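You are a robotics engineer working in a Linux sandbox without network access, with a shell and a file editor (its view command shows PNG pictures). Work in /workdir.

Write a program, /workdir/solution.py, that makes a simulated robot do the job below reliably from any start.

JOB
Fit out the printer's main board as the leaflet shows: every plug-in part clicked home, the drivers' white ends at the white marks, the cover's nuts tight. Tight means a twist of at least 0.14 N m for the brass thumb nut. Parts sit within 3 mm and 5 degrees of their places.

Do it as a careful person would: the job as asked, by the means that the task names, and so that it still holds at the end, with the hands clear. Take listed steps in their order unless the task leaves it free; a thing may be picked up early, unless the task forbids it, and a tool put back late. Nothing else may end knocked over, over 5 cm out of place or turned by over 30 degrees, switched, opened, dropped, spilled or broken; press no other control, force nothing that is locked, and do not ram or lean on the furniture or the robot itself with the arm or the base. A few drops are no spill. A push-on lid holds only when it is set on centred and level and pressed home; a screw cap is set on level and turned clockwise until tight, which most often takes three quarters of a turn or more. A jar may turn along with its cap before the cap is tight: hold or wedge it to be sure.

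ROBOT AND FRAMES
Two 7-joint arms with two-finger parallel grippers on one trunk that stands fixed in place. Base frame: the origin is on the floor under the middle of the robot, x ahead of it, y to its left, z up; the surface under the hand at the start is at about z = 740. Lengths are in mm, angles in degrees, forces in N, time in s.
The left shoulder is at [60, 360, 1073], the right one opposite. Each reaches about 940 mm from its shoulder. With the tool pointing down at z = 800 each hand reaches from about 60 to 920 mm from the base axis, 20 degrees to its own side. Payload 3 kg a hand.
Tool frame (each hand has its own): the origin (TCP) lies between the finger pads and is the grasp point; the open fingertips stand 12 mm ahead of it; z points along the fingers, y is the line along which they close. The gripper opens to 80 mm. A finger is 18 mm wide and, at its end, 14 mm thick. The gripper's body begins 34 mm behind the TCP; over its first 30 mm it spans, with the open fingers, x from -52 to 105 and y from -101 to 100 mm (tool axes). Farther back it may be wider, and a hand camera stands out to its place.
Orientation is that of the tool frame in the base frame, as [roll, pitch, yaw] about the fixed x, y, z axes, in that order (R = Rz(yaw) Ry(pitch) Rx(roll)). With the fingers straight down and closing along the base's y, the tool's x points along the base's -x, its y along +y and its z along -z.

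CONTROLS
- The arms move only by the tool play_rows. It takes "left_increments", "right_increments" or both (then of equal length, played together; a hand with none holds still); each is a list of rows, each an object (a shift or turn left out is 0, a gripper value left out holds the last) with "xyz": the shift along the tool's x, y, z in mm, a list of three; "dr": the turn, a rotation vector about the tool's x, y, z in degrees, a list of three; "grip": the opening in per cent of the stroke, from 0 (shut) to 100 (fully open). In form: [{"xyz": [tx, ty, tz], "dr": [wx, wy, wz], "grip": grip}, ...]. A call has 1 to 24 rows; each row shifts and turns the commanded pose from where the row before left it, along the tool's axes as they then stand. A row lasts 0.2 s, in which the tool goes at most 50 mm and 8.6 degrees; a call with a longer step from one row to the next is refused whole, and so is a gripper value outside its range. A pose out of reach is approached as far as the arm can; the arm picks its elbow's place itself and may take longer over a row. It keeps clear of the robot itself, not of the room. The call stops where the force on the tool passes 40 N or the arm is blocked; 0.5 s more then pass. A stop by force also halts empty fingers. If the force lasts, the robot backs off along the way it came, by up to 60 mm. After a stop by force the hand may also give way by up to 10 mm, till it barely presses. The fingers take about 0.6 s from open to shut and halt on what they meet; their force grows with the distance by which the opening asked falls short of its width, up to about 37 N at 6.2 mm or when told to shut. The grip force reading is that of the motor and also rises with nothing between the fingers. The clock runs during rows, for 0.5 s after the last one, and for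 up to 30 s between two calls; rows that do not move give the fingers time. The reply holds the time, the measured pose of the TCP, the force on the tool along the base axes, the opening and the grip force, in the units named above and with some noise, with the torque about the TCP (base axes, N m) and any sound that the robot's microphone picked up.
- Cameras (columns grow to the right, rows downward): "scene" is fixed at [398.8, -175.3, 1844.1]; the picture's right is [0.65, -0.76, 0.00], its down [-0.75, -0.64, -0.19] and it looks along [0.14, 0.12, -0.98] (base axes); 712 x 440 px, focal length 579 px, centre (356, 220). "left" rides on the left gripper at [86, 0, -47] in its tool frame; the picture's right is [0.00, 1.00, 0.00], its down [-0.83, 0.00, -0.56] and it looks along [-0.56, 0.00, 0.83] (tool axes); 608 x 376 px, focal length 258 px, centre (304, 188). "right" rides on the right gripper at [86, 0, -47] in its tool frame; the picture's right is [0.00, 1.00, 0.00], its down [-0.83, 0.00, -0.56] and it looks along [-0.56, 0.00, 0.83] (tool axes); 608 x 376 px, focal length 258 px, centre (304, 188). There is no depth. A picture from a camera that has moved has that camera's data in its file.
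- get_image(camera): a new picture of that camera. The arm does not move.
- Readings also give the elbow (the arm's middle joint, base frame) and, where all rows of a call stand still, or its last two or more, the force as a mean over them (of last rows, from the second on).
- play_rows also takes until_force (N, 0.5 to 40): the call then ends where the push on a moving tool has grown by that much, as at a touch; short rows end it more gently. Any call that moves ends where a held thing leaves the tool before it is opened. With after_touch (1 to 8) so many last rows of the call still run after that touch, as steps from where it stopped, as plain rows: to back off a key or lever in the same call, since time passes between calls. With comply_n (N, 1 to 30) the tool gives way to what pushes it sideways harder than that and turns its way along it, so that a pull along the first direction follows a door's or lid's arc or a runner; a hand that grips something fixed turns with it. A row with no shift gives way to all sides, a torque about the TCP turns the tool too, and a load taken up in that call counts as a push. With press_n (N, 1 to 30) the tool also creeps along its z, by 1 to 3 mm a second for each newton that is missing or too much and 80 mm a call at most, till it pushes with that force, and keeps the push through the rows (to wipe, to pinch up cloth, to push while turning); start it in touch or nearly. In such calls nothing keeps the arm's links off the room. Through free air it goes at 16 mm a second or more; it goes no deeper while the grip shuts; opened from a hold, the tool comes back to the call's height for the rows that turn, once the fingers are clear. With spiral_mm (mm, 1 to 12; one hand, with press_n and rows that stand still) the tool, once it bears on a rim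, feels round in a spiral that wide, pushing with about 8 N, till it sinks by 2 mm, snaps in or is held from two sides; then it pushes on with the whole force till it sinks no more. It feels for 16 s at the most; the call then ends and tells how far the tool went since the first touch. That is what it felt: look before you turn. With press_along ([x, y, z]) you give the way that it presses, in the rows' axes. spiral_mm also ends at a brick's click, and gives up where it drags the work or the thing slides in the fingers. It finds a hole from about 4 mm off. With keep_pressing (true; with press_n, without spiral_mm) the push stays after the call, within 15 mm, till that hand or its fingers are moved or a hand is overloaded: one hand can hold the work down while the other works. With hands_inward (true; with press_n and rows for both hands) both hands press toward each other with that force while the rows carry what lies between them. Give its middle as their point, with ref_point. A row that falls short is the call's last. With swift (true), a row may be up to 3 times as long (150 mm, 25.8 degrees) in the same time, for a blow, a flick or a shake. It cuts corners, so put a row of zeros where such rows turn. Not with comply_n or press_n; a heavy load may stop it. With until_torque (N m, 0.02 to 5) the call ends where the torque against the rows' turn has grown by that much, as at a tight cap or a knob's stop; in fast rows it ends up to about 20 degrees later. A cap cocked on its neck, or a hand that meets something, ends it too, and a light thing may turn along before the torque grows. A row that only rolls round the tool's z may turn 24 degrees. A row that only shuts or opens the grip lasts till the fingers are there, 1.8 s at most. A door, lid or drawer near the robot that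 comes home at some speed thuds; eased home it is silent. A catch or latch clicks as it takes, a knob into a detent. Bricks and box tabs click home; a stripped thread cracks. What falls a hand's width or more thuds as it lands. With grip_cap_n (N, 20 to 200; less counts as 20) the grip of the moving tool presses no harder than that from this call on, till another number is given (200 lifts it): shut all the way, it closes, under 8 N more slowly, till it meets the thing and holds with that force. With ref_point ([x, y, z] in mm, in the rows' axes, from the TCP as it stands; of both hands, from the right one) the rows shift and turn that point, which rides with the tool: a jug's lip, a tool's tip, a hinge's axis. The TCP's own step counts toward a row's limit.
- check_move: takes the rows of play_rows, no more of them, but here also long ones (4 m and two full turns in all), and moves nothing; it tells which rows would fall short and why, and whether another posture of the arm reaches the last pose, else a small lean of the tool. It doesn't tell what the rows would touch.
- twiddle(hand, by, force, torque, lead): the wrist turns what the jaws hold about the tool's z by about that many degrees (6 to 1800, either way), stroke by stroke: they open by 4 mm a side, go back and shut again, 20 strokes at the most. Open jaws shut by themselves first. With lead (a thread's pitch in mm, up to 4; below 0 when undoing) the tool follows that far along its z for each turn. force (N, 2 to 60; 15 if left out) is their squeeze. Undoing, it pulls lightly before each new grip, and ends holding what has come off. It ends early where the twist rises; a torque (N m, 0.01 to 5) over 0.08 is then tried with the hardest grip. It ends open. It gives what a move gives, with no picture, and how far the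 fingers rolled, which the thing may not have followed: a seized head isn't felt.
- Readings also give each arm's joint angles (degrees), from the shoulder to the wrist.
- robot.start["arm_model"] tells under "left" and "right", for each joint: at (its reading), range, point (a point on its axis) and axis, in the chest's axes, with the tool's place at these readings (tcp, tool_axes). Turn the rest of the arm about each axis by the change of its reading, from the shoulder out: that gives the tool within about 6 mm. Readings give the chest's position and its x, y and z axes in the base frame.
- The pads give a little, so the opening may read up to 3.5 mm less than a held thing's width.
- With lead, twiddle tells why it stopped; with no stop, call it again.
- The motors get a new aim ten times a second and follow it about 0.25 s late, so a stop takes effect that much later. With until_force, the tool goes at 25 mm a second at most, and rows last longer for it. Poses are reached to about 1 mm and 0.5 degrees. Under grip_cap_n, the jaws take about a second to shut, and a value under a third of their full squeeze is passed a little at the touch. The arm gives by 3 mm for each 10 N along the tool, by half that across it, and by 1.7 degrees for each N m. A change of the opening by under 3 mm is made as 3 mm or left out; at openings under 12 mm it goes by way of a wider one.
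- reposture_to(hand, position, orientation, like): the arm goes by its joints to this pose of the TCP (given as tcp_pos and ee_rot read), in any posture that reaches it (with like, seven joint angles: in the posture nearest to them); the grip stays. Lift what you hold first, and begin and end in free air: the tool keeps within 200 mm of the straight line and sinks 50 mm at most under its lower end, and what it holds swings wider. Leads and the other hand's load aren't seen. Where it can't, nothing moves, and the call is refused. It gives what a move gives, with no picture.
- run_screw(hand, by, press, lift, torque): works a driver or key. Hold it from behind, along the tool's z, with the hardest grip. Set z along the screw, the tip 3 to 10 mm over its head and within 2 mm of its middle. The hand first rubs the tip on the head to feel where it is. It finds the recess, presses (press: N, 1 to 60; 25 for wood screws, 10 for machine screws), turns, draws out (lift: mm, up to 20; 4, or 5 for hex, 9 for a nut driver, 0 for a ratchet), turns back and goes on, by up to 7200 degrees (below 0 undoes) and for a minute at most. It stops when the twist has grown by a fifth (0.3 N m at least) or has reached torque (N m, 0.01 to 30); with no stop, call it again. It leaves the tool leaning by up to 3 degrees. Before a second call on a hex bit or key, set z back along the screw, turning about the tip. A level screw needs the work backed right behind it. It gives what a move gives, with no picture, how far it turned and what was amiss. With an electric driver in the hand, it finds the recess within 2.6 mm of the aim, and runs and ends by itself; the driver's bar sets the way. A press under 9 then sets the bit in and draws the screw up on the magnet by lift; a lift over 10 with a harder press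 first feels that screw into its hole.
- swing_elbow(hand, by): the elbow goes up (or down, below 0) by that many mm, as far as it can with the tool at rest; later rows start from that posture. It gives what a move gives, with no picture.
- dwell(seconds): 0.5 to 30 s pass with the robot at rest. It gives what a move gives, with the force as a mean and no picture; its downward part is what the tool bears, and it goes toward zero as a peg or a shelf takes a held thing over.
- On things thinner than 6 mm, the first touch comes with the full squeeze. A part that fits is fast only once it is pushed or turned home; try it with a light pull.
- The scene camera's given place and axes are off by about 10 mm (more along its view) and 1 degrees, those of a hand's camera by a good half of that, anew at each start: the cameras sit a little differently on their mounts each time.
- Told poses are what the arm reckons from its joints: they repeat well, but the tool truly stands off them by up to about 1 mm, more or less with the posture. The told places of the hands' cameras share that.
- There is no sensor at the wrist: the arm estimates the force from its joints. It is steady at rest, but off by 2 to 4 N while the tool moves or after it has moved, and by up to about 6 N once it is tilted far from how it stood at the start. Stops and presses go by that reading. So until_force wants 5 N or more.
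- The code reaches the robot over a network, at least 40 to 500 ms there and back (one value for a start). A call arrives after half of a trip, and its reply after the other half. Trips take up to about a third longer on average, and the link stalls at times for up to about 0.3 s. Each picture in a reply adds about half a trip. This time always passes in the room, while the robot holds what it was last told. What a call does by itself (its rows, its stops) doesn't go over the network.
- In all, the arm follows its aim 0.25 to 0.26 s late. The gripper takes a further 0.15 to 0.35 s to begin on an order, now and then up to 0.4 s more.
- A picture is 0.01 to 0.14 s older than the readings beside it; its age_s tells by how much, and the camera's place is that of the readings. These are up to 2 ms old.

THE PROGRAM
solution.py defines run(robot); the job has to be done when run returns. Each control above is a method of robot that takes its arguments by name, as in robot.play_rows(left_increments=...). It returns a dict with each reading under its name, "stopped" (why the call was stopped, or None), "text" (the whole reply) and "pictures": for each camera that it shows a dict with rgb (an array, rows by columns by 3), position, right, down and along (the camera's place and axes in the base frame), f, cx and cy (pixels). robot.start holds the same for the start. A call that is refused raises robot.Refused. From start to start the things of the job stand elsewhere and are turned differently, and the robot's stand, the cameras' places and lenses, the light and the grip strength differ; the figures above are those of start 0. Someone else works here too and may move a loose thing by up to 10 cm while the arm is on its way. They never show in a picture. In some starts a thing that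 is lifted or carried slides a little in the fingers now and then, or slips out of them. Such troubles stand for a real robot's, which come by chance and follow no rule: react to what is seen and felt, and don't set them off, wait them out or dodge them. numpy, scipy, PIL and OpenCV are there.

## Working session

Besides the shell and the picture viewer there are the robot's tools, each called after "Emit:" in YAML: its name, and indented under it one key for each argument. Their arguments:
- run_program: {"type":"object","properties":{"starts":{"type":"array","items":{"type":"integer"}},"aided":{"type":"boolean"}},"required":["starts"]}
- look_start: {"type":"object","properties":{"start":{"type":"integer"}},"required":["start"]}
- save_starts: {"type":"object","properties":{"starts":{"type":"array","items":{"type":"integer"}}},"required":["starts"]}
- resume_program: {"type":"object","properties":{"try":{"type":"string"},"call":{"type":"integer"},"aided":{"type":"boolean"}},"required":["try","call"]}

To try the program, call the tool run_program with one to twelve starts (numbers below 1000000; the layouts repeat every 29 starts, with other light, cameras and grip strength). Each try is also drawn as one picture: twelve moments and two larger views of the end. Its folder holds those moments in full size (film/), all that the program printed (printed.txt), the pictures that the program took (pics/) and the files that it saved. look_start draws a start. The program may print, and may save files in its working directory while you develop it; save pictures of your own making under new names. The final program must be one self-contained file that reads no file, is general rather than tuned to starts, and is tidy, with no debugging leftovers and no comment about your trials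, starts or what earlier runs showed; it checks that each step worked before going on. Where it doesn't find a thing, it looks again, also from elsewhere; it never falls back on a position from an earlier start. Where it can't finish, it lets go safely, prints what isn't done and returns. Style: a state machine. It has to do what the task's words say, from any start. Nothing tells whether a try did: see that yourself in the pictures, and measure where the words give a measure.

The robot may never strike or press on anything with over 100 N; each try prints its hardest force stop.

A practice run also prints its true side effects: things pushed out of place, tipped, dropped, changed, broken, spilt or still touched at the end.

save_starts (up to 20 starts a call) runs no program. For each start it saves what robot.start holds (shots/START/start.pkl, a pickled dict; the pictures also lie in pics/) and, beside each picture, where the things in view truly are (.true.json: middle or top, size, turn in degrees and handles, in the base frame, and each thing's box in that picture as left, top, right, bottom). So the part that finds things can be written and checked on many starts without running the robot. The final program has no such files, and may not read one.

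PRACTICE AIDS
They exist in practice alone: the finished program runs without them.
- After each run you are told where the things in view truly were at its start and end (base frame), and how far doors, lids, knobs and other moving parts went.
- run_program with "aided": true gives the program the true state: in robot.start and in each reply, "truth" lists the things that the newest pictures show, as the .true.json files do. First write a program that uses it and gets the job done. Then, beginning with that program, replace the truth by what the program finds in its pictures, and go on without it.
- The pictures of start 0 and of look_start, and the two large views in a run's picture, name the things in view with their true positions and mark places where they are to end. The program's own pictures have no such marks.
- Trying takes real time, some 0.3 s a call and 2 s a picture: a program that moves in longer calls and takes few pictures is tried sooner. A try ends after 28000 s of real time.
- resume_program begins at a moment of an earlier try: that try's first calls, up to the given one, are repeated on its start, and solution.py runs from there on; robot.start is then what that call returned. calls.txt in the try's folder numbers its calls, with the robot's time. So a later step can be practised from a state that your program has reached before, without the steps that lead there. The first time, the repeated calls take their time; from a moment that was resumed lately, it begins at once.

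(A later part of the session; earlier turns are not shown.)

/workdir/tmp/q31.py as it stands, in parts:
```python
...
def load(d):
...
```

Emit:
run_program:
  starts: [312,313,314,315,316,317,318,319,320,321,322,323]

```text
start 312: the program ran to its end; ended at 2004 s after 662 calls; force stops 0; side effects: none; picture: runs/054_start312/film.png
truly, at the start (base frame, mm): spacer sleeve middle [911.0, 194.0, 760.0], turned -161.0 degrees; spacer sleeve middle [378.0, 66.0, 760.0], turned -109.0 degrees; spacer sleeve middle [503.0, 104.0, 760.0], turned -55.0 degrees; spacer sleeve middle [537.0, 110.0, 760.0], turned 73.0 degrees; fan cover middle [685.0, -311.0, 752.0], turned 27.0 degrees; motor driver middle [565.0, 178.0, 751.0], turned -10.0 degrees; motor driver middle [450.0, 190.0, 751.0], turned 39.0 degrees; motor driver middle [351.0, 23.0, 751.0], turned -48.0 degrees; motor driver middle [398.0, -8.0, 751.0], turned -78.0 degrees; motor driver middle [505.0, 39.0, 751.0], turned -87.0 degrees; terminal block middle [394.0, -153.0, 751.0], turned 128.0 degrees; terminal block middle [521.0, -87.0, 751.0], turned -93.0 degrees; red fuse middle [507.0, -44.0, 743.0], turned -113.0 degrees; blue fuse middle [669.0, 91.0, 746.0], turned -1.0 degrees; yellow relay middle [483.0, -203.0, 753.0], turned 76.0 degrees; brass thumb nut middle [577.0, 231.0, 748.0], turned -62.0 degrees
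truly, at the end (base frame, mm): spacer sleeve middle [680.0, -194.0, 776.0], turned 178.0 degrees; spacer sleeve middle [580.0, -45.0, 776.0], turned -141.0 degrees; spacer sleeve middle [680.0, -45.0, 776.0], turned -6.0 degrees; spacer sleeve middle [580.0, -195.0, 776.0], turned -43.0 degrees; fan cover middle [630.0, -120.0, 808.0], turned 90.0 degrees; motor driver middle [650.0, -64.0, 767.0], turned -90.0 degrees; motor driver middle [650.0, -120.0, 767.0], turned -90.0 degrees; motor driver middle [650.0, -92.0, 767.0], turned -90.0 degrees; motor driver middle [650.0, -176.0, 767.0], turned -90.0 degrees; motor driver middle [650.0, -148.0, 767.0], turned -89.0 degrees; terminal block middle [602.0, -96.0, 768.0], turned -91.0 degrees; terminal block middle [602.0, -68.0, 768.0], turned -90.0 degrees; red fuse middle [602.0, -123.0, 765.0], turned -90.0 degrees; blue fuse middle [602.0, -142.0, 765.0], turned -90.0 degrees; yellow relay middle [602.0, -170.0, 769.0], turned 91.0 degrees; brass thumb nut middle [580.0, -45.0, 808.0], turned 76.0 degrees

start 313: the program ran to its end; ended at 2137 s after 757 calls; force stops 3, the hardest at 40 N; side effects: none; picture: runs/054_start313/film.png
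truly, at the start (base frame, mm): spacer sleeve middle [780.0, 46.0, 760.0], turned 136.0 degrees; spacer sleeve middle [598.0, 267.0, 760.0], turned 168.0 degrees; spacer sleeve middle [744.0, -32.0, 760.0], turned -8.0 degrees; spacer sleeve middle [742.0, 71.0, 760.0], turned 70.0 degrees; fan cover middle [656.0, -283.0, 752.0], turned -96.0 degrees; motor driver middle [518.0, 360.0, 751.0], turned -137.0 degrees; motor driver middle [573.0, 315.0, 751.0], turned -49.0 degrees; motor driver middle [440.0, 210.0, 751.0], turned 94.0 degrees; motor driver middle [488.0, 112.0, 751.0], turned 51.0 degrees; motor driver middle [467.0, 72.0, 751.0], turned 30.0 degrees; terminal block middle [467.0, -338.0, 751.0], turned 7.0 degrees; terminal block middle [784.0, -164.0, 751.0], turned -121.0 degrees; red fuse middle [611.0, 95.0, 745.0], turned -6.0 degrees; blue fuse middle [634.0, 221.0, 743.0], turned -149.0 degrees; yellow relay middle [461.0, -151.0, 753.0], turned -47.0 degrees; brass thumb nut middle [627.0, 318.0, 748.0], turned 0.0 degrees
truly, at the end (base frame, mm): spacer sleeve middle [580.0, -95.0, 776.0], turned 45.0 degrees; spacer sleeve middle [680.0, 55.0, 776.0], turned -146.0 degrees; spacer sleeve middle [680.0, -95.0, 776.0], turned 145.0 degrees; spacer sleeve middle [580.0, 55.0, 776.0], turned -132.0 degrees; fan cover middle [630.0, -19.0, 808.0], turned -90.0 degrees; motor driver middle [650.0, -20.0, 767.0], turned -89.0 degrees; motor driver middle [650.0, -76.0, 767.0], turned -90.0 degrees; motor driver middle [650.0, -48.0, 767.0], turned -90.0 degrees; terminal block middle [602.0, 4.0, 768.0], turned 90.0 degrees; terminal block middle [602.0, 32.0, 768.0], turned -90.0 degrees; red fuse middle [602.0, -23.0, 765.0], turned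 90.0 degrees; blue fuse middle [602.0, -42.0, 765.0], turned -90.0 degrees; yellow relay middle [602.0, -70.0, 769.0], turned -90.0 degrees; brass thumb nut middle [680.0, -95.0, 808.0], turned 129.0 degrees; brass thumb nut middle [680.0, 55.0, 808.0], turned -89.0 degrees; brass thumb nut middle [580.0, 55.0, 808.0], turned 178.0 degrees

start 314: the program ran to its end; ended at 1998 s after 724 calls; force stops 0; side effects: none; picture: runs/054_start314/film.png
truly, at the start (base frame, mm): spacer sleeve middle [432.0, 32.0, 760.0], turned -70.0 degrees; spacer sleeve middle [544.0, 162.0, 760.0], turned 169.0 degrees; spacer sleeve middle [597.0, -6.0, 746.0], turned -100.0 degrees; spacer sleeve middle [716.0, 278.0, 760.0], turned -2.0 degrees; fan cover middle [643.0, -395.0, 752.0], turned 2.0 degrees; motor driver middle [503.0, 226.0, 751.0], turned 102.0 degrees; motor driver middle [427.0, 187.0, 751.0], turned -16.0 degrees; motor driver middle [430.0, 83.0, 751.0], turned -44.0 degrees; motor driver middle [625.0, 158.0, 751.0], turned 23.0 degrees; motor driver middle [529.0, -33.0, 751.0], turned -164.0 degrees; terminal block middle [473.0, -161.0, 751.0], turned -45.0 degrees; terminal block middle [780.0, -98.0, 751.0], turned 101.0 degrees; red fuse middle [628.0, 347.0, 743.0], turned -81.0 degrees; blue fuse middle [735.0, -83.0, 743.0], turned 85.0 degrees; yellow relay middle [759.0, -138.0, 753.0], turned 4.0 degrees; brass thumb nut middle [593.0, 251.0, 748.0], turned 53.0 degrees
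truly, at the end (base frame, mm): spacer sleeve middle [680.0, -195.0, 776.0], turned 97.0 degrees; spacer sleeve middle [580.0, -45.0, 776.0], turned -44.0 degrees; spacer sleeve middle [581.0, -195.0, 776.0], turned 59.0 degrees; spacer sleeve middle [680.0, -45.0, 776.0], turned 40.0 degrees; fan cover middle [630.0, -120.0, 808.0], turned 90.0 degrees; motor driver middle [650.0, -148.0, 767.0], turned -90.0 degrees; motor driver middle [650.0, -64.0, 767.0], turned -90.0 degrees; motor driver middle [650.0, -92.0, 767.0], turned -90.0 degrees; motor driver middle [650.0, -120.0, 767.0], turned -91.0 degrees; motor driver middle [650.0, -176.0, 767.0], turned -90.0 degrees; terminal block middle [602.0, -96.0, 768.0], turned -89.0 degrees; terminal block middle [602.0, -68.0, 768.0], turned 90.0 degrees; red fuse middle [602.0, -123.0, 765.0], turned -90.0 degrees; blue fuse middle [602.0, -142.0, 765.0], turned 90.0 degrees; yellow relay middle [602.0, -170.0, 769.0], turned 90.0 degrees; brass thumb nut middle [580.0, -45.0, 808.0], turned -176.0 degrees
The sleeve has left the fingers; looking for it

start 315: the program ran to its end; ended at 2050 s after 772 calls; force stops 0; side effects: none; picture: runs/054_start315/film.png
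truly, at the start (base frame, mm): spacer sleeve middle [438.0, -15.0, 760.0], turned -33.0 degrees; spacer sleeve middle [747.0, -127.0, 760.0], turned -71.0 degrees; spacer sleeve middle [512.0, 49.0, 760.0], turned 97.0 degrees; spacer sleeve middle [695.0, 48.0, 746.0], turned 9.0 degrees; fan cover middle [743.0, -323.0, 752.0], turned -78.0 degrees; motor driver middle [595.0, 361.0, 751.0], turned 104.0 degrees; motor driver middle [590.0, 249.0, 751.0], turned -35.0 degrees; motor driver middle [507.0, 184.0, 751.0], turned 43.0 degrees; motor driver middle [503.0, 126.0, 751.0], turned -92.0 degrees; motor driver middle [566.0, 132.0, 751.0], turned 63.0 degrees; terminal block middle [480.0, -157.0, 751.0], turned -41.0 degrees; terminal block middle [452.0, -243.0, 751.0], turned 67.0 degrees; red fuse middle [751.0, -87.0, 743.0], turned -153.0 degrees; blue fuse middle [449.0, 47.0, 743.0], turned -26.0 degrees; yellow relay middle [516.0, -273.0, 753.0], turned -177.0 degrees; brass thumb nut middle [551.0, 300.0, 748.0], turned -171.0 degrees
truly, at the end (base frame, mm): spacer sleeve middle [680.0, -144.0, 776.0], turned -59.0 degrees; spacer sleeve middle [580.0, -145.0, 776.0], turned 52.0 degrees; spacer sleeve middle [681.0, 5.0, 776.0], turned 142.0 degrees; spacer sleeve middle [580.0, 5.0, 776.0], turned 39.0 degrees; fan cover middle [631.0, -70.0, 808.0], turned -90.0 degrees; motor driver middle [650.0, -70.0, 767.0], turned -90.0 degrees; motor driver middle [650.0, -126.0, 767.0], turned -90.0 degrees; motor driver middle [650.0, -98.0, 767.0], turned -90.0 degrees; terminal block middle [602.0, -18.0, 768.0], turned -90.0 degrees; terminal block middle [602.0, -46.0, 768.0], turned 90.0 degrees; red fuse middle [602.0, -73.0, 765.0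], turned 90.0 degrees; blue fuse middle [602.0, -92.0, 765.0], turned -90.0 degrees; yellow relay middle [602.0, -120.0, 769.0], turned -90.0 degrees; brass thumb nut middle [680.0, 5.0, 808.0], turned -30.0 degrees; brass thumb nut middle [580.0, 5.0, 808.0], turned -139.0 degrees; brass thumb nut middle [580.0, -145.0, 808.0], turned 128.0 degrees
The cover has left the fingers; looking for it

start 316: the program ran to its end; ended at 1855 s after 623 calls; force stops 0; side effects: none; picture: runs/054_start316/film.png
truly, at the start (base frame, mm): spacer sleeve middle [594.0, 133.0, 760.0], turned 164.0 degrees; spacer sleeve middle [842.0, 298.0, 760.0], turned 22.0 degrees; spacer sleeve middle [801.0, -72.0, 760.0], turned -161.0 degrees; spacer sleeve middle [727.0, 347.0, 760.0], turned -5.0 degrees; fan cover middle [618.0, -269.0, 752.0], turned 136.0 degrees; motor driver middle [558.0, 310.0, 751.0], turned 48.0 degrees; motor driver middle [450.0, 237.0, 751.0], turned 18.0 degrees; motor driver middle [537.0, 88.0, 751.0], turned -66.0 degrees; motor driver middle [454.0, 119.0, 751.0], turned -88.0 degrees; motor driver middle [498.0, 3.0, 751.0], turned -159.0 degrees; terminal block middle [453.0, -32.0, 751.0], turned -107.0 degrees; terminal block middle [357.0, -141.0, 751.0], turned 104.0 degrees; red fuse middle [509.0, 251.0, 743.0], turned -165.0 degrees; blue fuse middle [454.0, 173.0, 743.0], turned -88.0 degrees; yellow relay middle [760.0, 5.0, 753.0], turned -23.0 degrees; brass thumb nut middle [670.0, 414.0, 748.0], turned -139.0 degrees
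truly, at the end (base frame, mm): spacer sleeve middle [680.0, 55.0, 776.0], turned -175.0 degrees; spacer sleeve middle [580.0, -95.0, 776.0], turned -88.0 degrees; spacer sleeve middle [680.0, -95.0, 776.0], turned 148.0 degrees; spacer sleeve middle [580.0, 56.0, 776.0], turned 160.0 degrees; fan cover middle [630.0, -19.0, 808.0], turned 90.0 degrees; motor driver middle [650.0, -20.0, 767.0], turned -89.0 degrees; motor driver middle [650.0, 36.0, 767.0], turned -90.0 degrees; motor driver middle [650.0, -48.0, 767.0], turned -90.0 degrees; motor driver middle [650.0, 8.0, 767.0], turned -90.0 degrees; motor driver middle [650.0, -76.0, 767.0], turned -91.0 degrees; terminal block middle [602.0, 32.0, 768.0], turned -90.0 degrees; terminal block middle [602.0, 4.0, 768.0], turned 90.0 degrees; red fuse middle [602.0, -23.0, 765.0], turned -90.0 degrees; blue fuse middle [602.0, -42.0, 765.0], turned -89.0 degrees; yellow relay middle [602.0, -70.0, 769.0], turned -90.0 degrees; brass thumb nut middle [580.0, -95.0, 808.0], turned 70.0 degrees

start 317: the program ran to its end; ended at 1860 s after 670 calls; force stops 0; side effects: none; picture: runs/054_start317/film.png
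truly, at the start (base frame, mm): spacer sleeve middle [479.0, 96.0, 760.0], turned 179.0 degrees; spacer sleeve middle [423.0, -50.0, 760.0], turned 0.0 degrees; spacer sleeve middle [552.0, 70.0, 760.0], turned 70.0 degrees; spacer sleeve middle [522.0, 150.0, 760.0], turned 111.0 degrees; fan cover middle [632.0, -433.0, 752.0], turned -172.0 degrees; motor driver middle [434.0, 62.0, 751.0], turned -166.0 degrees; motor driver middle [488.0, -41.0, 751.0], turned -67.0 degrees; motor driver middle [640.0, -25.0, 751.0], turned -83.0 degrees; motor driver middle [426.0, -100.0, 751.0], turned 168.0 degrees; motor driver middle [588.0, -17.0, 751.0], turned 160.0 degrees; terminal block middle [512.0, -202.0, 751.0], turned 3.0 degrees; terminal block middle [454.0, -385.0, 751.0], turned -174.0 degrees; red fuse middle [714.0, 183.0, 743.0], turned 179.0 degrees; blue fuse middle [824.0, 72.0, 743.0], turned 126.0 degrees; yellow relay middle [726.0, -289.0, 753.0], turned 165.0 degrees; brass thumb nut middle [627.0, 108.0, 748.0], turned 108.0 degrees
truly, at the end (base frame, mm): spacer sleeve middle [580.0, -95.0, 776.0], turned -11.0 degrees; spacer sleeve middle [680.0, -245.0, 776.0], turned 105.0 degrees; spacer sleeve middle [580.0, -245.0, 776.0], turned -119.0 degrees; spacer sleeve middle [680.0, -96.0, 776.0], turned 167.0 degrees; fan cover middle [630.0, -169.0, 808.0], turned -90.0 degrees; motor driver middle [650.0, -114.0, 767.0], turned -90.0 degrees; motor driver middle [650.0, -226.0, 767.0], turned -90.0 degrees; motor driver middle [650.0, -198.0, 767.0], turned -90.0 degrees; motor driver middle [650.0, -170.0, 767.0], turned -90.0 degrees; motor driver middle [650.0, -142.0, 767.0], turned -90.0 degrees; terminal block middle [602.0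, -118.0, 768.0], turned -90.0 degrees; terminal block middle [602.0, -146.0, 768.0], turned -90.0 degrees; red fuse middle [602.0, -173.0, 765.0], turned -90.0 degrees; yellow relay middle [602.0, -220.0, 769.0], turned -90.0 degrees; brass thumb nut middle [580.0, -95.0, 808.0], turned -127.0 degrees; brass thumb nut middle [680.0, -245.0, 808.0], turned -73.0 degrees

start 318: the program ran to its end; ended at 2023 s after 696 calls; force stops 0; side effects: none; picture: runs/054_start318/film.png
truly, at the start (base frame, mm): spacer sleeve middle [503.0, 7.0, 760.0], turned 45.0 degrees; spacer sleeve middle [589.0, -72.0, 746.0], turned 90.0 degrees; spacer sleeve middle [803.0, 219.0, 766.0], turned 137.0 degrees; spacer sleeve middle [556.0, -111.0, 760.0], turned -2.0 degrees; fan cover middle [737.0, -342.0, 752.0], turned 43.0 degrees; motor driver middle [613.0, 317.0, 751.0], turned -151.0 degrees; motor driver middle [446.0, 79.0, 751.0], turned -48.0 degrees; motor driver middle [438.0, 21.0, 751.0], turned -105.0 degrees; motor driver middle [535.0, 41.0, 751.0], turned -88.0 degrees; motor driver middle [560.0, -31.0, 751.0], turned 71.0 degrees; terminal block middle [781.0, -128.0, 751.0], turned 143.0 degrees; terminal block middle [583.0, -468.0, 751.0], turned 86.0 degrees; red fuse middle [512.0, -133.0, 743.0], turned -78.0 degrees; blue fuse middle [749.0, 279.0, 743.0], turned -50.0 degrees; yellow relay middle [564.0, -181.0, 753.0], turned 118.0 degrees; brass thumb nut middle [660.0, 179.0, 748.0], turned -1.0 degrees
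truly, at the end (base frame, mm): spacer sleeve middle [630.0, -45.0, 776.0], turned -145.0 degrees; spacer sleeve middle [630.0, -195.0, 776.0], turned 67.0 degrees; spacer sleeve middle [730.0, -45.0, 776.0], turned 153.0 degrees; spacer sleeve middle [730.0, -194.0, 776.0], turned -50.0 degrees; fan cover middle [680.0, -119.0, 808.0], turned 90.0 degrees; motor driver middle [700.0, -148.0, 767.0], turned -90.0 degrees; motor driver middle [700.0, -64.0, 767.0], turned -90.0 degrees; motor driver middle [700.0, -92.0, 767.0], turned -90.0 degrees; motor driver middle [700.0, -176.0, 767.0], turned -91.0 degrees; motor driver middle [700.0, -120.0, 767.0], turned -90.0 degrees; terminal block middle [652.0, -68.0, 768.0], turned 90.0 degrees; terminal block middle [652.0, -96.0, 768.0], turned 90.0 degrees; red fuse middle [652.0, -123.0, 765.0], turned -90.0 degrees; blue fuse middle [652.0, -142.0, 765.0], turned -90.0 degrees; yellow relay middle [652.0, -170.0, 769.0], turned 90.0 degrees; brass thumb nut middle [730.0, -45.0, 808.0], turned 21.0 degrees

start 319: the program ran to its end; ended at 1933 s after 742 calls; force stops 1, the hardest at 40 N; side effects: none; picture: runs/054_start319/film.png
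truly, at the start (base frame, mm): spacer sleeve middle [739.0, -41.0, 760.0], turned -103.0 degrees; spacer sleeve middle [814.0, 14.0, 760.0], turned -5.0 degrees; spacer sleeve middle [444.0, -50.0, 760.0], turned 152.0 degrees; spacer sleeve middle [517.0, -114.0, 760.0], turned -98.0 degrees; fan cover middle [710.0, -392.0, 752.0], turned 63.0 degrees; motor driver middle [375.0, 191.0, 751.0], turned 35.0 degrees; motor driver middle [648.0, 139.0, 751.0], turned -103.0 degrees; motor driver middle [644.0, 84.0, 751.0], turned 100.0 degrees; motor driver middle [484.0, -19.0, 751.0], turned 89.0 degrees; motor driver middle [519.0, -65.0, 751.0], turned 22.0 degrees; terminal block middle [520.0, -425.0, 751.0], turned 171.0 degrees; terminal block middle [561.0, -252.0, 751.0], turned 0.0 degrees; red fuse middle [512.0, 241.0, 743.0], turned 0.0 degrees; blue fuse middle [787.0, -88.0, 743.0], turned -93.0 degrees; yellow relay middle [481.0, -138.0, 753.0], turned 2.0 degrees; brass thumb nut middle [512.0, 133.0, 748.0], turned 129.0 degrees
truly, at the end (base frame, mm): spacer sleeve middle [580.0, -45.0, 776.0], turned -35.0 degrees; spacer sleeve middle [680.0, -44.0, 776.0], turned 114.0 degrees; spacer sleeve middle [680.0, -195.0, 776.0], turned 78.0 degrees; spacer sleeve middle [580.0, -195.0, 776.0], turned 81.0 degrees; fan cover middle [630.0, -119.0, 808.0], turned 90.0 degrees; motor driver middle [650.0, -64.0, 767.0], turned -90.0 degrees; motor driver middle [650.0, -92.0, 767.0], turned -90.0 degrees; motor driver middle [650.0, -148.0, 767.0], turned -91.0 degrees; motor driver middle [650.0, -176.0, 767.0], turned -90.0 degrees; motor driver middle [650.0, -120.0, 767.0], turned -90.0 degrees; terminal block middle [602.0, -96.0, 768.0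], turned -90.0 degrees; terminal block middle [602.0, -68.0, 768.0], turned 90.0 degrees; red fuse middle [602.0, -123.0, 765.0], turned -90.0 degrees; blue fuse middle [602.0, -142.0, 765.0], turned -90.0 degrees; yellow relay middle [602.0, -170.0, 769.0], turned -90.0 degrees; brass thumb nut middle [580.0, -45.0, 808.0], turned 5.0 degrees
The sleeve has left the fingers; looking for it

start 320: the program ran to its end; ended at 2329 s after 737 calls; force stops 0; side effects: none; picture: runs/054_start320/film.png
truly, at the start (base frame, mm): spacer sleeve middle [846.0, 213.0, 760.0], turned -10.0 degrees; spacer sleeve middle [470.0, 134.0, 760.0], turned 122.0 degrees; spacer sleeve middle [514.0, -206.0, 760.0], turned 47.0 degrees; spacer sleeve middle [763.0, -120.0, 760.0], turned 80.0 degrees; fan cover middle [710.0, -409.0, 752.0], turned 172.0 degrees; motor driver middle [455.0, 246.0, 751.0], turned -16.0 degrees; motor driver middle [390.0, 95.0, 751.0], turned 91.0 degrees; motor driver middle [566.0, 94.0, 751.0], turned 151.0 degrees; motor driver middle [460.0, -53.0, 751.0], turned 140.0 degrees; motor driver middle [411.0, -117.0, 751.0], turned 153.0 degrees; terminal block middle [604.0, -230.0, 751.0], turned 45.0 degrees; terminal block middle [526.0, -167.0, 751.0], turned 178.0 degrees; red fuse middle [552.0, 292.0, 743.0], turned -111.0 degrees; blue fuse middle [587.0, 168.0, 743.0], turned -38.0 degrees; yellow relay middle [520.0, -408.0, 753.0], turned 171.0 degrees; brass thumb nut middle [528.0, 204.0, 748.0], turned 73.0 degrees
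truly, at the end (base frame, mm): spacer sleeve middle [680.0, -45.0, 776.0], turned 38.0 degrees; spacer sleeve middle [580.0, -45.0, 776.0], turned -29.0 degrees; spacer sleeve middle [681.0, -195.0, 776.0], turned -147.0 degrees; spacer sleeve middle [580.0, -195.0, 776.0], turned -75.0 degrees; fan cover middle [630.0, -120.0, 808.0], turned -90.0 degrees; motor driver middle [650.0, -120.0, 767.0], turned -90.0 degrees; motor driver middle [650.0, -148.0, 767.0], turned -91.0 degrees; motor driver middle [650.0, -176.0, 767.0], turned -90.0 degrees; terminal block middle [602.0, -96.0, 768.0], turned 90.0 degrees; terminal block middle [602.0, -68.0, 768.0], turned 90.0 degrees; red fuse middle [602.0, -123.0, 765.0], turned -90.0 degrees; blue fuse middle [602.0, -142.0, 765.0], turned -90.0 degrees; yellow relay middle [602.0, -170.0, 769.0], turned -90.0 degrees; brass thumb nut middle [580.0, -45.0, 808.0], turned -126.0 degrees; brass thumb nut middle [680.0, -45.0, 808.0], turned 133.0 degrees; brass thumb nut middle [580.0, -195.0, 808.0], turned 177.0 degrees

start 321: the program ran to its end; ended at 2227 s after 720 calls; force stops 0; side effects: none; picture: runs/054_start321/film.png
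truly, at the start (base frame, mm): spacer sleeve middle [770.0, 265.0, 760.0], turned -28.0 degrees; spacer sleeve middle [754.0, -225.0, 760.0], turned 143.0 degrees; spacer sleeve middle [522.0, 71.0, 760.0], turned -19.0 degrees; spacer sleeve middle [594.0, 68.0, 760.0], turned -19.0 degrees; fan cover middle [604.0, -384.0, 752.0], turned 88.0 degrees; motor driver middle [548.0, 244.0, 751.0], turned -126.0 degrees; motor driver middle [580.0, 168.0, 751.0], turned 114.0 degrees; motor driver middle [445.0, 86.0, 751.0], turned -87.0 degrees; motor driver middle [514.0, -11.0, 751.0], turned 87.0 degrees; motor driver middle [422.0, -8.0, 751.0], turned -137.0 degrees; terminal block middle [463.0, -268.0, 751.0], turned 163.0 degrees; terminal block middle [521.0, -111.0, 751.0], turned 93.0 degrees; red fuse middle [754.0, 82.0, 749.0], turned 24.0 degrees; blue fuse middle [571.0, 0.0, 743.0], turned 147.0 degrees; yellow relay middle [468.0, -78.0, 753.0], turned -149.0 degrees; brass thumb nut middle [603.0, 244.0, 748.0], turned -74.0 degrees
truly, at the end (base frame, mm): spacer sleeve middle [580.0, -195.0, 776.0], turned 149.0 degrees; spacer sleeve middle [680.0, -195.0, 776.0], turned 75.0 degrees; fan cover middle [630.0, -120.0, 808.0], turned 90.0 degrees; motor driver middle [650.0, -92.0, 767.0], turned -90.0 degrees; motor driver middle [650.0, -64.0, 767.0], turned -91.0 degrees; motor driver middle [650.0, -148.0, 767.0], turned -90.0 degrees; motor driver middle [650.0, -176.0, 767.0], turned -91.0 degrees; terminal block middle [602.0, -96.0, 768.0], turned 90.0 degrees; terminal block middle [602.0, -68.0, 768.0], turned 90.0 degrees; red fuse middle [602.0, -123.0, 765.0], turned 90.0 degrees; blue fuse middle [602.0, -142.0, 765.0],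 turned 90.0 degrees; yellow relay middle [602.0, -170.0, 769.0], turned -90.0 degrees; brass thumb nut middle [580.0, -45.0, 808.0], turned 53.0 degrees; brass thumb nut middle [680.0, -45.0, 808.0], turned -86.0 degrees; brass thumb nut middle [580.0, -195.0, 808.0], turned 16.0 degrees; brass thumb nut middle [680.0, -195.0, 808.0], turned 47.0 degrees

start 322: the program ran to its end; ended at 2070 s after 675 calls; force stops 0; side effects: none; picture: runs/054_start322/film.png
truly, at the start (base frame, mm): spacer sleeve middle [509.0, -74.0, 760.0], turned -64.0 degrees; spacer sleeve middle [517.0, -123.0, 760.0], turned 35.0 degrees; spacer sleeve middle [798.0, -202.0, 760.0], turned 97.0 degrees; spacer sleeve middle [549.0, 71.0, 760.0], turned -177.0 degrees; fan cover middle [674.0, -375.0, 752.0], turned -123.0 degrees; motor driver middle [636.0, 182.0, 751.0], turned 93.0 degrees; motor driver middle [584.0, 59.0, 751.0], turned -1.0 degrees; motor driver middle [401.0, 43.0, 751.0], turned -66.0 degrees; motor driver middle [553.0, 173.0, 751.0], turned 77.0 degrees; motor driver middle [543.0, 20.0, 751.0], turned -69.0 degrees; terminal block middle [328.0, -197.0, 751.0], turned -168.0 degrees; terminal block middle [546.0, -229.0, 751.0], turned 142.0 degrees; red fuse middle [823.0, 217.0, 743.0], turned -24.0 degrees; blue fuse middle [724.0, -109.0, 743.0], turned 177.0 degrees; yellow relay middle [447.0, -206.0, 753.0], turned -179.0 degrees; brass thumb nut middle [694.0, 303.0, 748.0], turned -125.0 degrees
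truly, at the end (base frame, mm): spacer sleeve middle [580.0, -195.0, 776.0], turned 121.0 degrees; spacer sleeve middle [680.0, -195.0, 776.0], turned -28.0 degrees; spacer sleeve middle [680.0, -44.0, 776.0], turned -174.0 degrees; spacer sleeve middle [580.0, -45.0, 776.0], turned -16.0 degrees; fan cover middle [630.0, -119.0, 808.0], turned -90.0 degrees; motor driver middle [650.0, -176.0, 767.0], turned -90.0 degrees; motor driver middle [650.0, -148.0, 767.0], turned -90.0 degrees; motor driver middle [650.0, -64.0, 767.0], turned -90.0 degrees; motor driver middle [650.0, -120.0, 767.0], turned -90.0 degrees; motor driver middle [650.0, -92.0, 767.0], turned -90.0 degrees; terminal block middle [602.0, -68.0, 768.0], turned -90.0 degrees; terminal block middle [602.0, -96.0, 768.0], turned -90.0 degrees; red fuse middle [602.0, -123.0, 765.0], turned -90.0 degrees; blue fuse middle [602.0, -142.0, 765.0], turned 90.0 degrees; yellow relay middle [602.0, -170.0, 769.0], turned 90.0 degrees; brass thumb nut middle [580.0, -195.0, 808.0], turned 85.0 degrees

start 323: the program ran to its end; ended at 754 s after 406 calls; force stops 0; side effects: cb blue fuse on the floor; picture: runs/054_start323/film.png
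truly, at the start (base frame, mm): spacer sleeve middle [539.0, 184.0, 760.0], turned 14.0 degrees; spacer sleeve middle [469.0, 363.0, 760.0], turned -173.0 degrees; spacer sleeve middle [604.0, 358.0, 760.0], turned 26.0 degrees; spacer sleeve middle [783.0, 409.0, 760.0], turned 5.0 degrees; fan cover middle [700.0, -298.0, 752.0], turned -102.0 degrees; motor driver middle [616.0, 259.0, 751.0], turned -118.0 degrees; motor driver middle [523.0, 321.0, 751.0], turned -84.0 degrees; motor driver middle [510.0, 266.0, 751.0], turned 110.0 degrees; motor driver middle [537.0, 119.0, 751.0], turned 117.0 degrees; motor driver middle [570.0, 233.0, 751.0], turned -95.0 degrees; terminal block middle [581.0, 14.0, 751.0], turned 155.0 degrees; terminal block middle [428.0, -266.0, 751.0], turned 32.0 degrees; red fuse middle [786.0, -2.0, 743.0], turned -13.0 degrees; blue fuse middle [886.0, 341.0, 743.0], turned -128.0 degrees; yellow relay middle [772.0, -110.0, 753.0], turned -34.0 degrees; brass thumb nut middle [689.0, 353.0, 748.0], turned 172.0 degrees
truly, at the end (base frame, mm): spacer sleeve middle [539.0, 184.0, 760.0], turned 14.0 degrees; spacer sleeve middle [469.0, 363.0, 760.0], turned -173.0 degrees; spacer sleeve middle [604.0, 358.0, 760.0], turned 26.0 degrees; fan cover middle [700.0, -298.0, 752.0], turned -102.0 degrees; motor driver middle [700.0, 30.0, 767.0], turned -90.0 degrees; motor driver middle [700.0, 86.0, 767.0], turned -90.0 degrees; motor driver middle [700.0, -26.0, 767.0], turned -90.0 degrees; motor driver middle [700.0, 2.0, 767.0], turned -90.0 degrees; motor driver middle [700.0, 58.0, 767.0], turned -90.0 degrees; terminal block middle [581.0, 14.0, 751.0], turned 155.0 degrees; terminal block middle [428.0, -266.0, 751.0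], turned 32.0 degrees; red fuse middle [786.0, -2.0, 743.0], turned -13.0 degrees; yellow relay middle [652.0, -20.0, 769.0], turned 90.0 degrees; brass thumb nut middle [689.0, 353.0, 748.0], turned 172.0 degrees; brass thumb nut middle [492.0, 172.0, 748.0], turned -129.0 degrees; brass thumb nut middle [699.0, 192.0, 748.0], turned -9.0 degrees
The blue fuse has left the fingers; looking for it
Not done: 1 x blue fuse
Not done: 1 x red fuse
Not done: 2 x terminal block
Not done: 4 x sleeve
Not done: 1 x cover
Not done: 4 x nut
```

```bash
cd /workdir && python - <<'EOF'
import glob,os,json,numpy as np
d='runs/054_start323'
L={int(l.split()[0]):l.split() for l in open(d+'/calls.txt')}
fs=sorted(glob.glob(d+'/pics/*_[lr]*.json'),key=lambda p:int(os.path.basename(p).split('_')[0]))
print(len(fs),len(L),sum(l[3]=='get_image' for l in L.values()))
for f in fs:
    n=int(os.path.basename(f).split('_')[0])
    if 255<n<345:
        j=json.load(open(f)); print(os.path.basename(f),j['position'],np.round(j['along'],2))
print([ (k,v[1],v[3][:3]) for k,v in L.items() if 255<k<310])
EOF
```

```text
115 406 113
260_right.json [700.6, -83.6, 855.2] [-0.    0.56 -0.83]
269_right.json [702.0, -76.0, 895.6] [ 0.53  0.19 -0.83]
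271_right.json [738.7, -179.6, 895.3] [ 0.53  0.19 -0.83]
273_right.json [700.7, -62.3, 858.4] [ 0.47 -0.3  -0.83]
281_right.json [652.7, -104.6, 851.0] [-0.    0.56 -0.83]
288_right.json [652.9, -104.6, 861.3] [-0.01  0.56 -0.83]
300_left.json [758.0, 398.9, 896.2] [ 0.56 -0.02 -0.83]
302_left.json [755.0, 288.0, 895.8] [ 0.56 -0.01 -0.83]
304_left.json [796.0, 370.1, 827.1] [ 0.71 -0.22 -0.67]
314_left.json [747.8, 388.6, 895.2] [ 0.56 -0.02 -0.83]
316_left.json [743.3, 278.7, 895.3] [ 0.56 -0.02 -0.83]
318_left.json [432.2, 359.2, 1061.2] [ 0.28  0.   -0.96]
320_left.json [632.6, 359.5, 1060.7] [ 0.28  0.   -0.96]
322_left.json [632.0, 88.9, 1060.7] [ 0.28  0.   -0.96]
324_left.json [432.7, 89.4, 1060.8] [ 0.28  0.   -0.96]
330_right.json [430.7, -356.0, 1072.6] [ 0.28 -0.   -0.96]
332_right.json [630.6, -355.1, 1073.4] [ 0.28 -0.   -0.96]
334_right.json [630.5, -85.4, 1073.4] [ 0.28 -0.   -0.96]
336_right.json [430.6, -85.6, 1072.9] [ 0.28 -0.   -0.96]
342_left.json [633.1, 83.1, 913.8] [ 0.48 -0.29 -0.83]
344_left.json [577.5, -10.9, 911.5] [ 0.48 -0.29 -0.83]
[(256, '473.7', 'pla'), (257, '475.0', 'pla'), (258, '481.0', 'pla'), (259, '482.0', 'swi'), (260, '483.5', 'rep'), (261, '486.0', 'pla'), (262, '486.2', 'get'), (263, '488.3', 'pla'), (264, '488.5', 'get'), (265, '493.3', 'pla'), (266, '493.5', 'get'), (267, '494.9', 'pla'), (268, '496.0', 'pla'), (269, '497.1', 'pla'), (270, '499.2', 'pla'), (271, '500.9', 'pla'), (272, '502.3', 'pla'), (273, '504.1', 'pla'), (274, '507.0', 'pla'), (275, '507.2', 'get'), (276, '509.3', 'pla'), (277, '509.5', 'get'), (278, '513.3', 'pla'), (279, '513.5', 'get'), (280, '515.9', 'pla'), (281, '516.0', 'get'), (282, '518.6', 'pla'), (283, '518.8', 'get'), (284, '521.1', 'pla'), (285, '521.3', 'get'), (286, '524.7', 'pla'), (287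, '525.6', 'swi'), (288, '527.1', 'rep'), (289, '529.4', 'pla'), (290, '529.6', 'get'), (291, '532.0', 'pla'), (292, '532.2', 'get'), (293, '535.1', 'pla'), (294, '535.3', 'get'), (295, '537.7', 'pla'), (296, '537.9', 'get'), (297, '546.6', 'pla'), (298, '547.5', 'swi'), (299, '549.0', 'rep'), (300, '552.8', 'pla'), (301, '553.0', 'get'), (302, '555.1', 'pla'), (303, '555.3', 'get'), (304, '559.7', 'pla'), (305, '559.9', 'get'), (306, '562.4', 'pla'), (307, '562.5', 'get'), (308, '565.7', 'pla'), (309, '565.9', 'get')]
```

View /workdir/runs/054_start323/film.png

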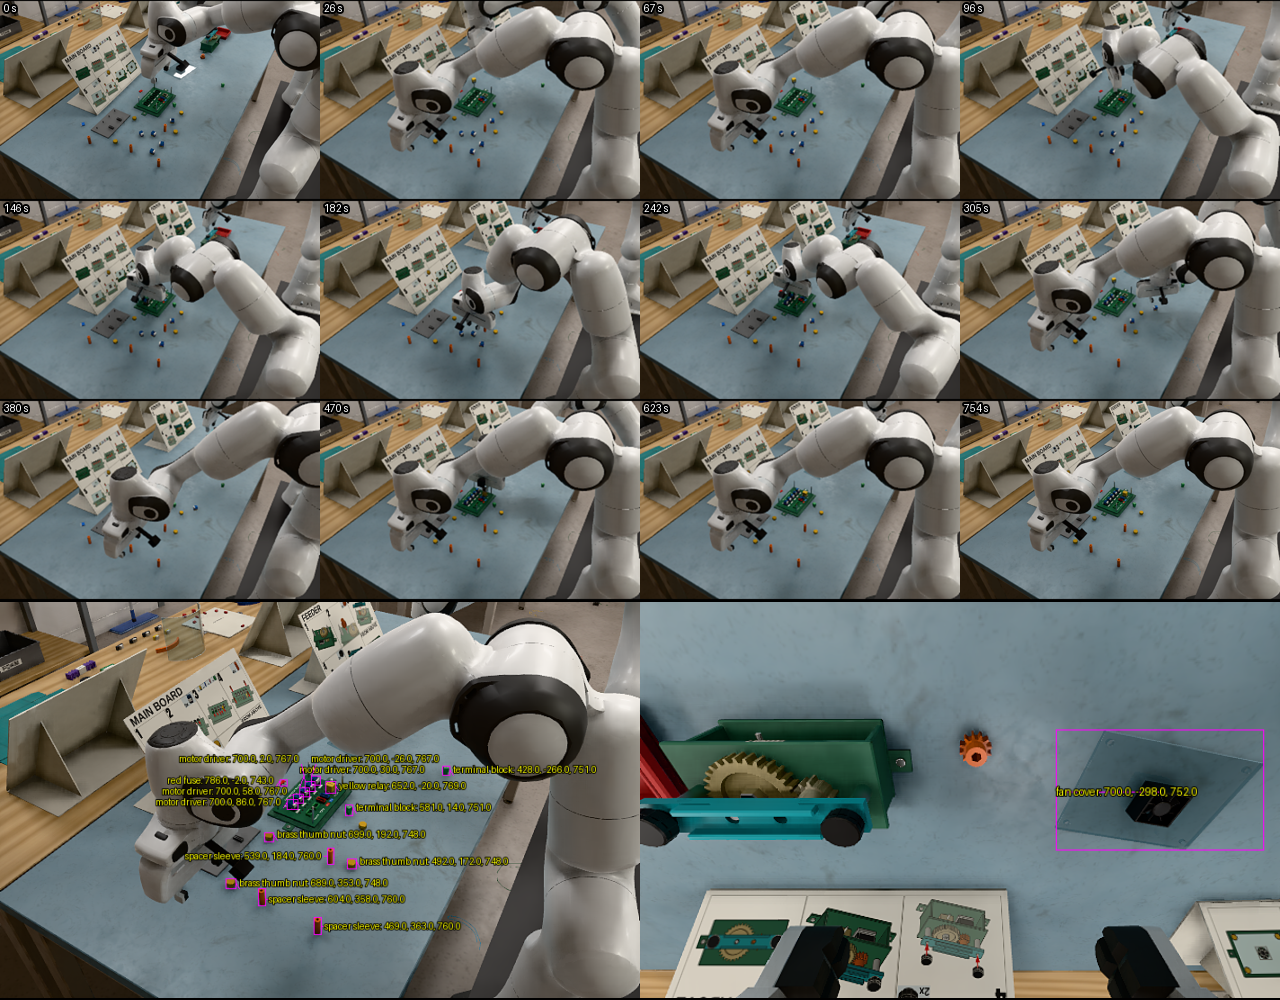

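```bash
cd /workdir; ls runs/054_start323/; sed -n 255,285p runs/054_start323/calls.txt | cut -c1-260; cat runs/054_start323/printed.txt | tail -30
```

```text
calls.txt
film
film.png
pics
printed.txt
solution.py
255 471.9 s play_rows
256 473.7 s play_rows
257 475.0 s play_rows
258 481.0 s play_rows
259 482.0 s swing_elbow
260 483.5 s reposture_to
261 486.0 s play_rows
262 486.2 s get_image
263 488.3 s play_rows
264 488.5 s get_image
265 493.3 s play_rows
266 493.5 s get_image
267 494.9 s play_rows
268 496.0 s play_rows
269 497.1 s play_rows
270 499.2 s play_rows
271 500.9 s play_rows
272 502.3 s play_rows
273 504.1 s play_rows
274 507.0 s play_rows
275 507.2 s get_image
276 509.3 s play_rows
277 509.5 s get_image
278 513.3 s play_rows
279 513.5 s get_image
280 515.9 s play_rows
281 516.0 s get_image
282 518.6 s play_rows
283 518.8 s get_image
284 521.1 s play_rows
285 521.3 s get_image
The blue fuse has left the fingers; looking for it
Not done: 1 x blue fuse
Not done: 1 x red fuse
Not done: 2 x terminal block
Not done: 4 x sleeve
Not done: 1 x cover
Not done: 4 x nut
```

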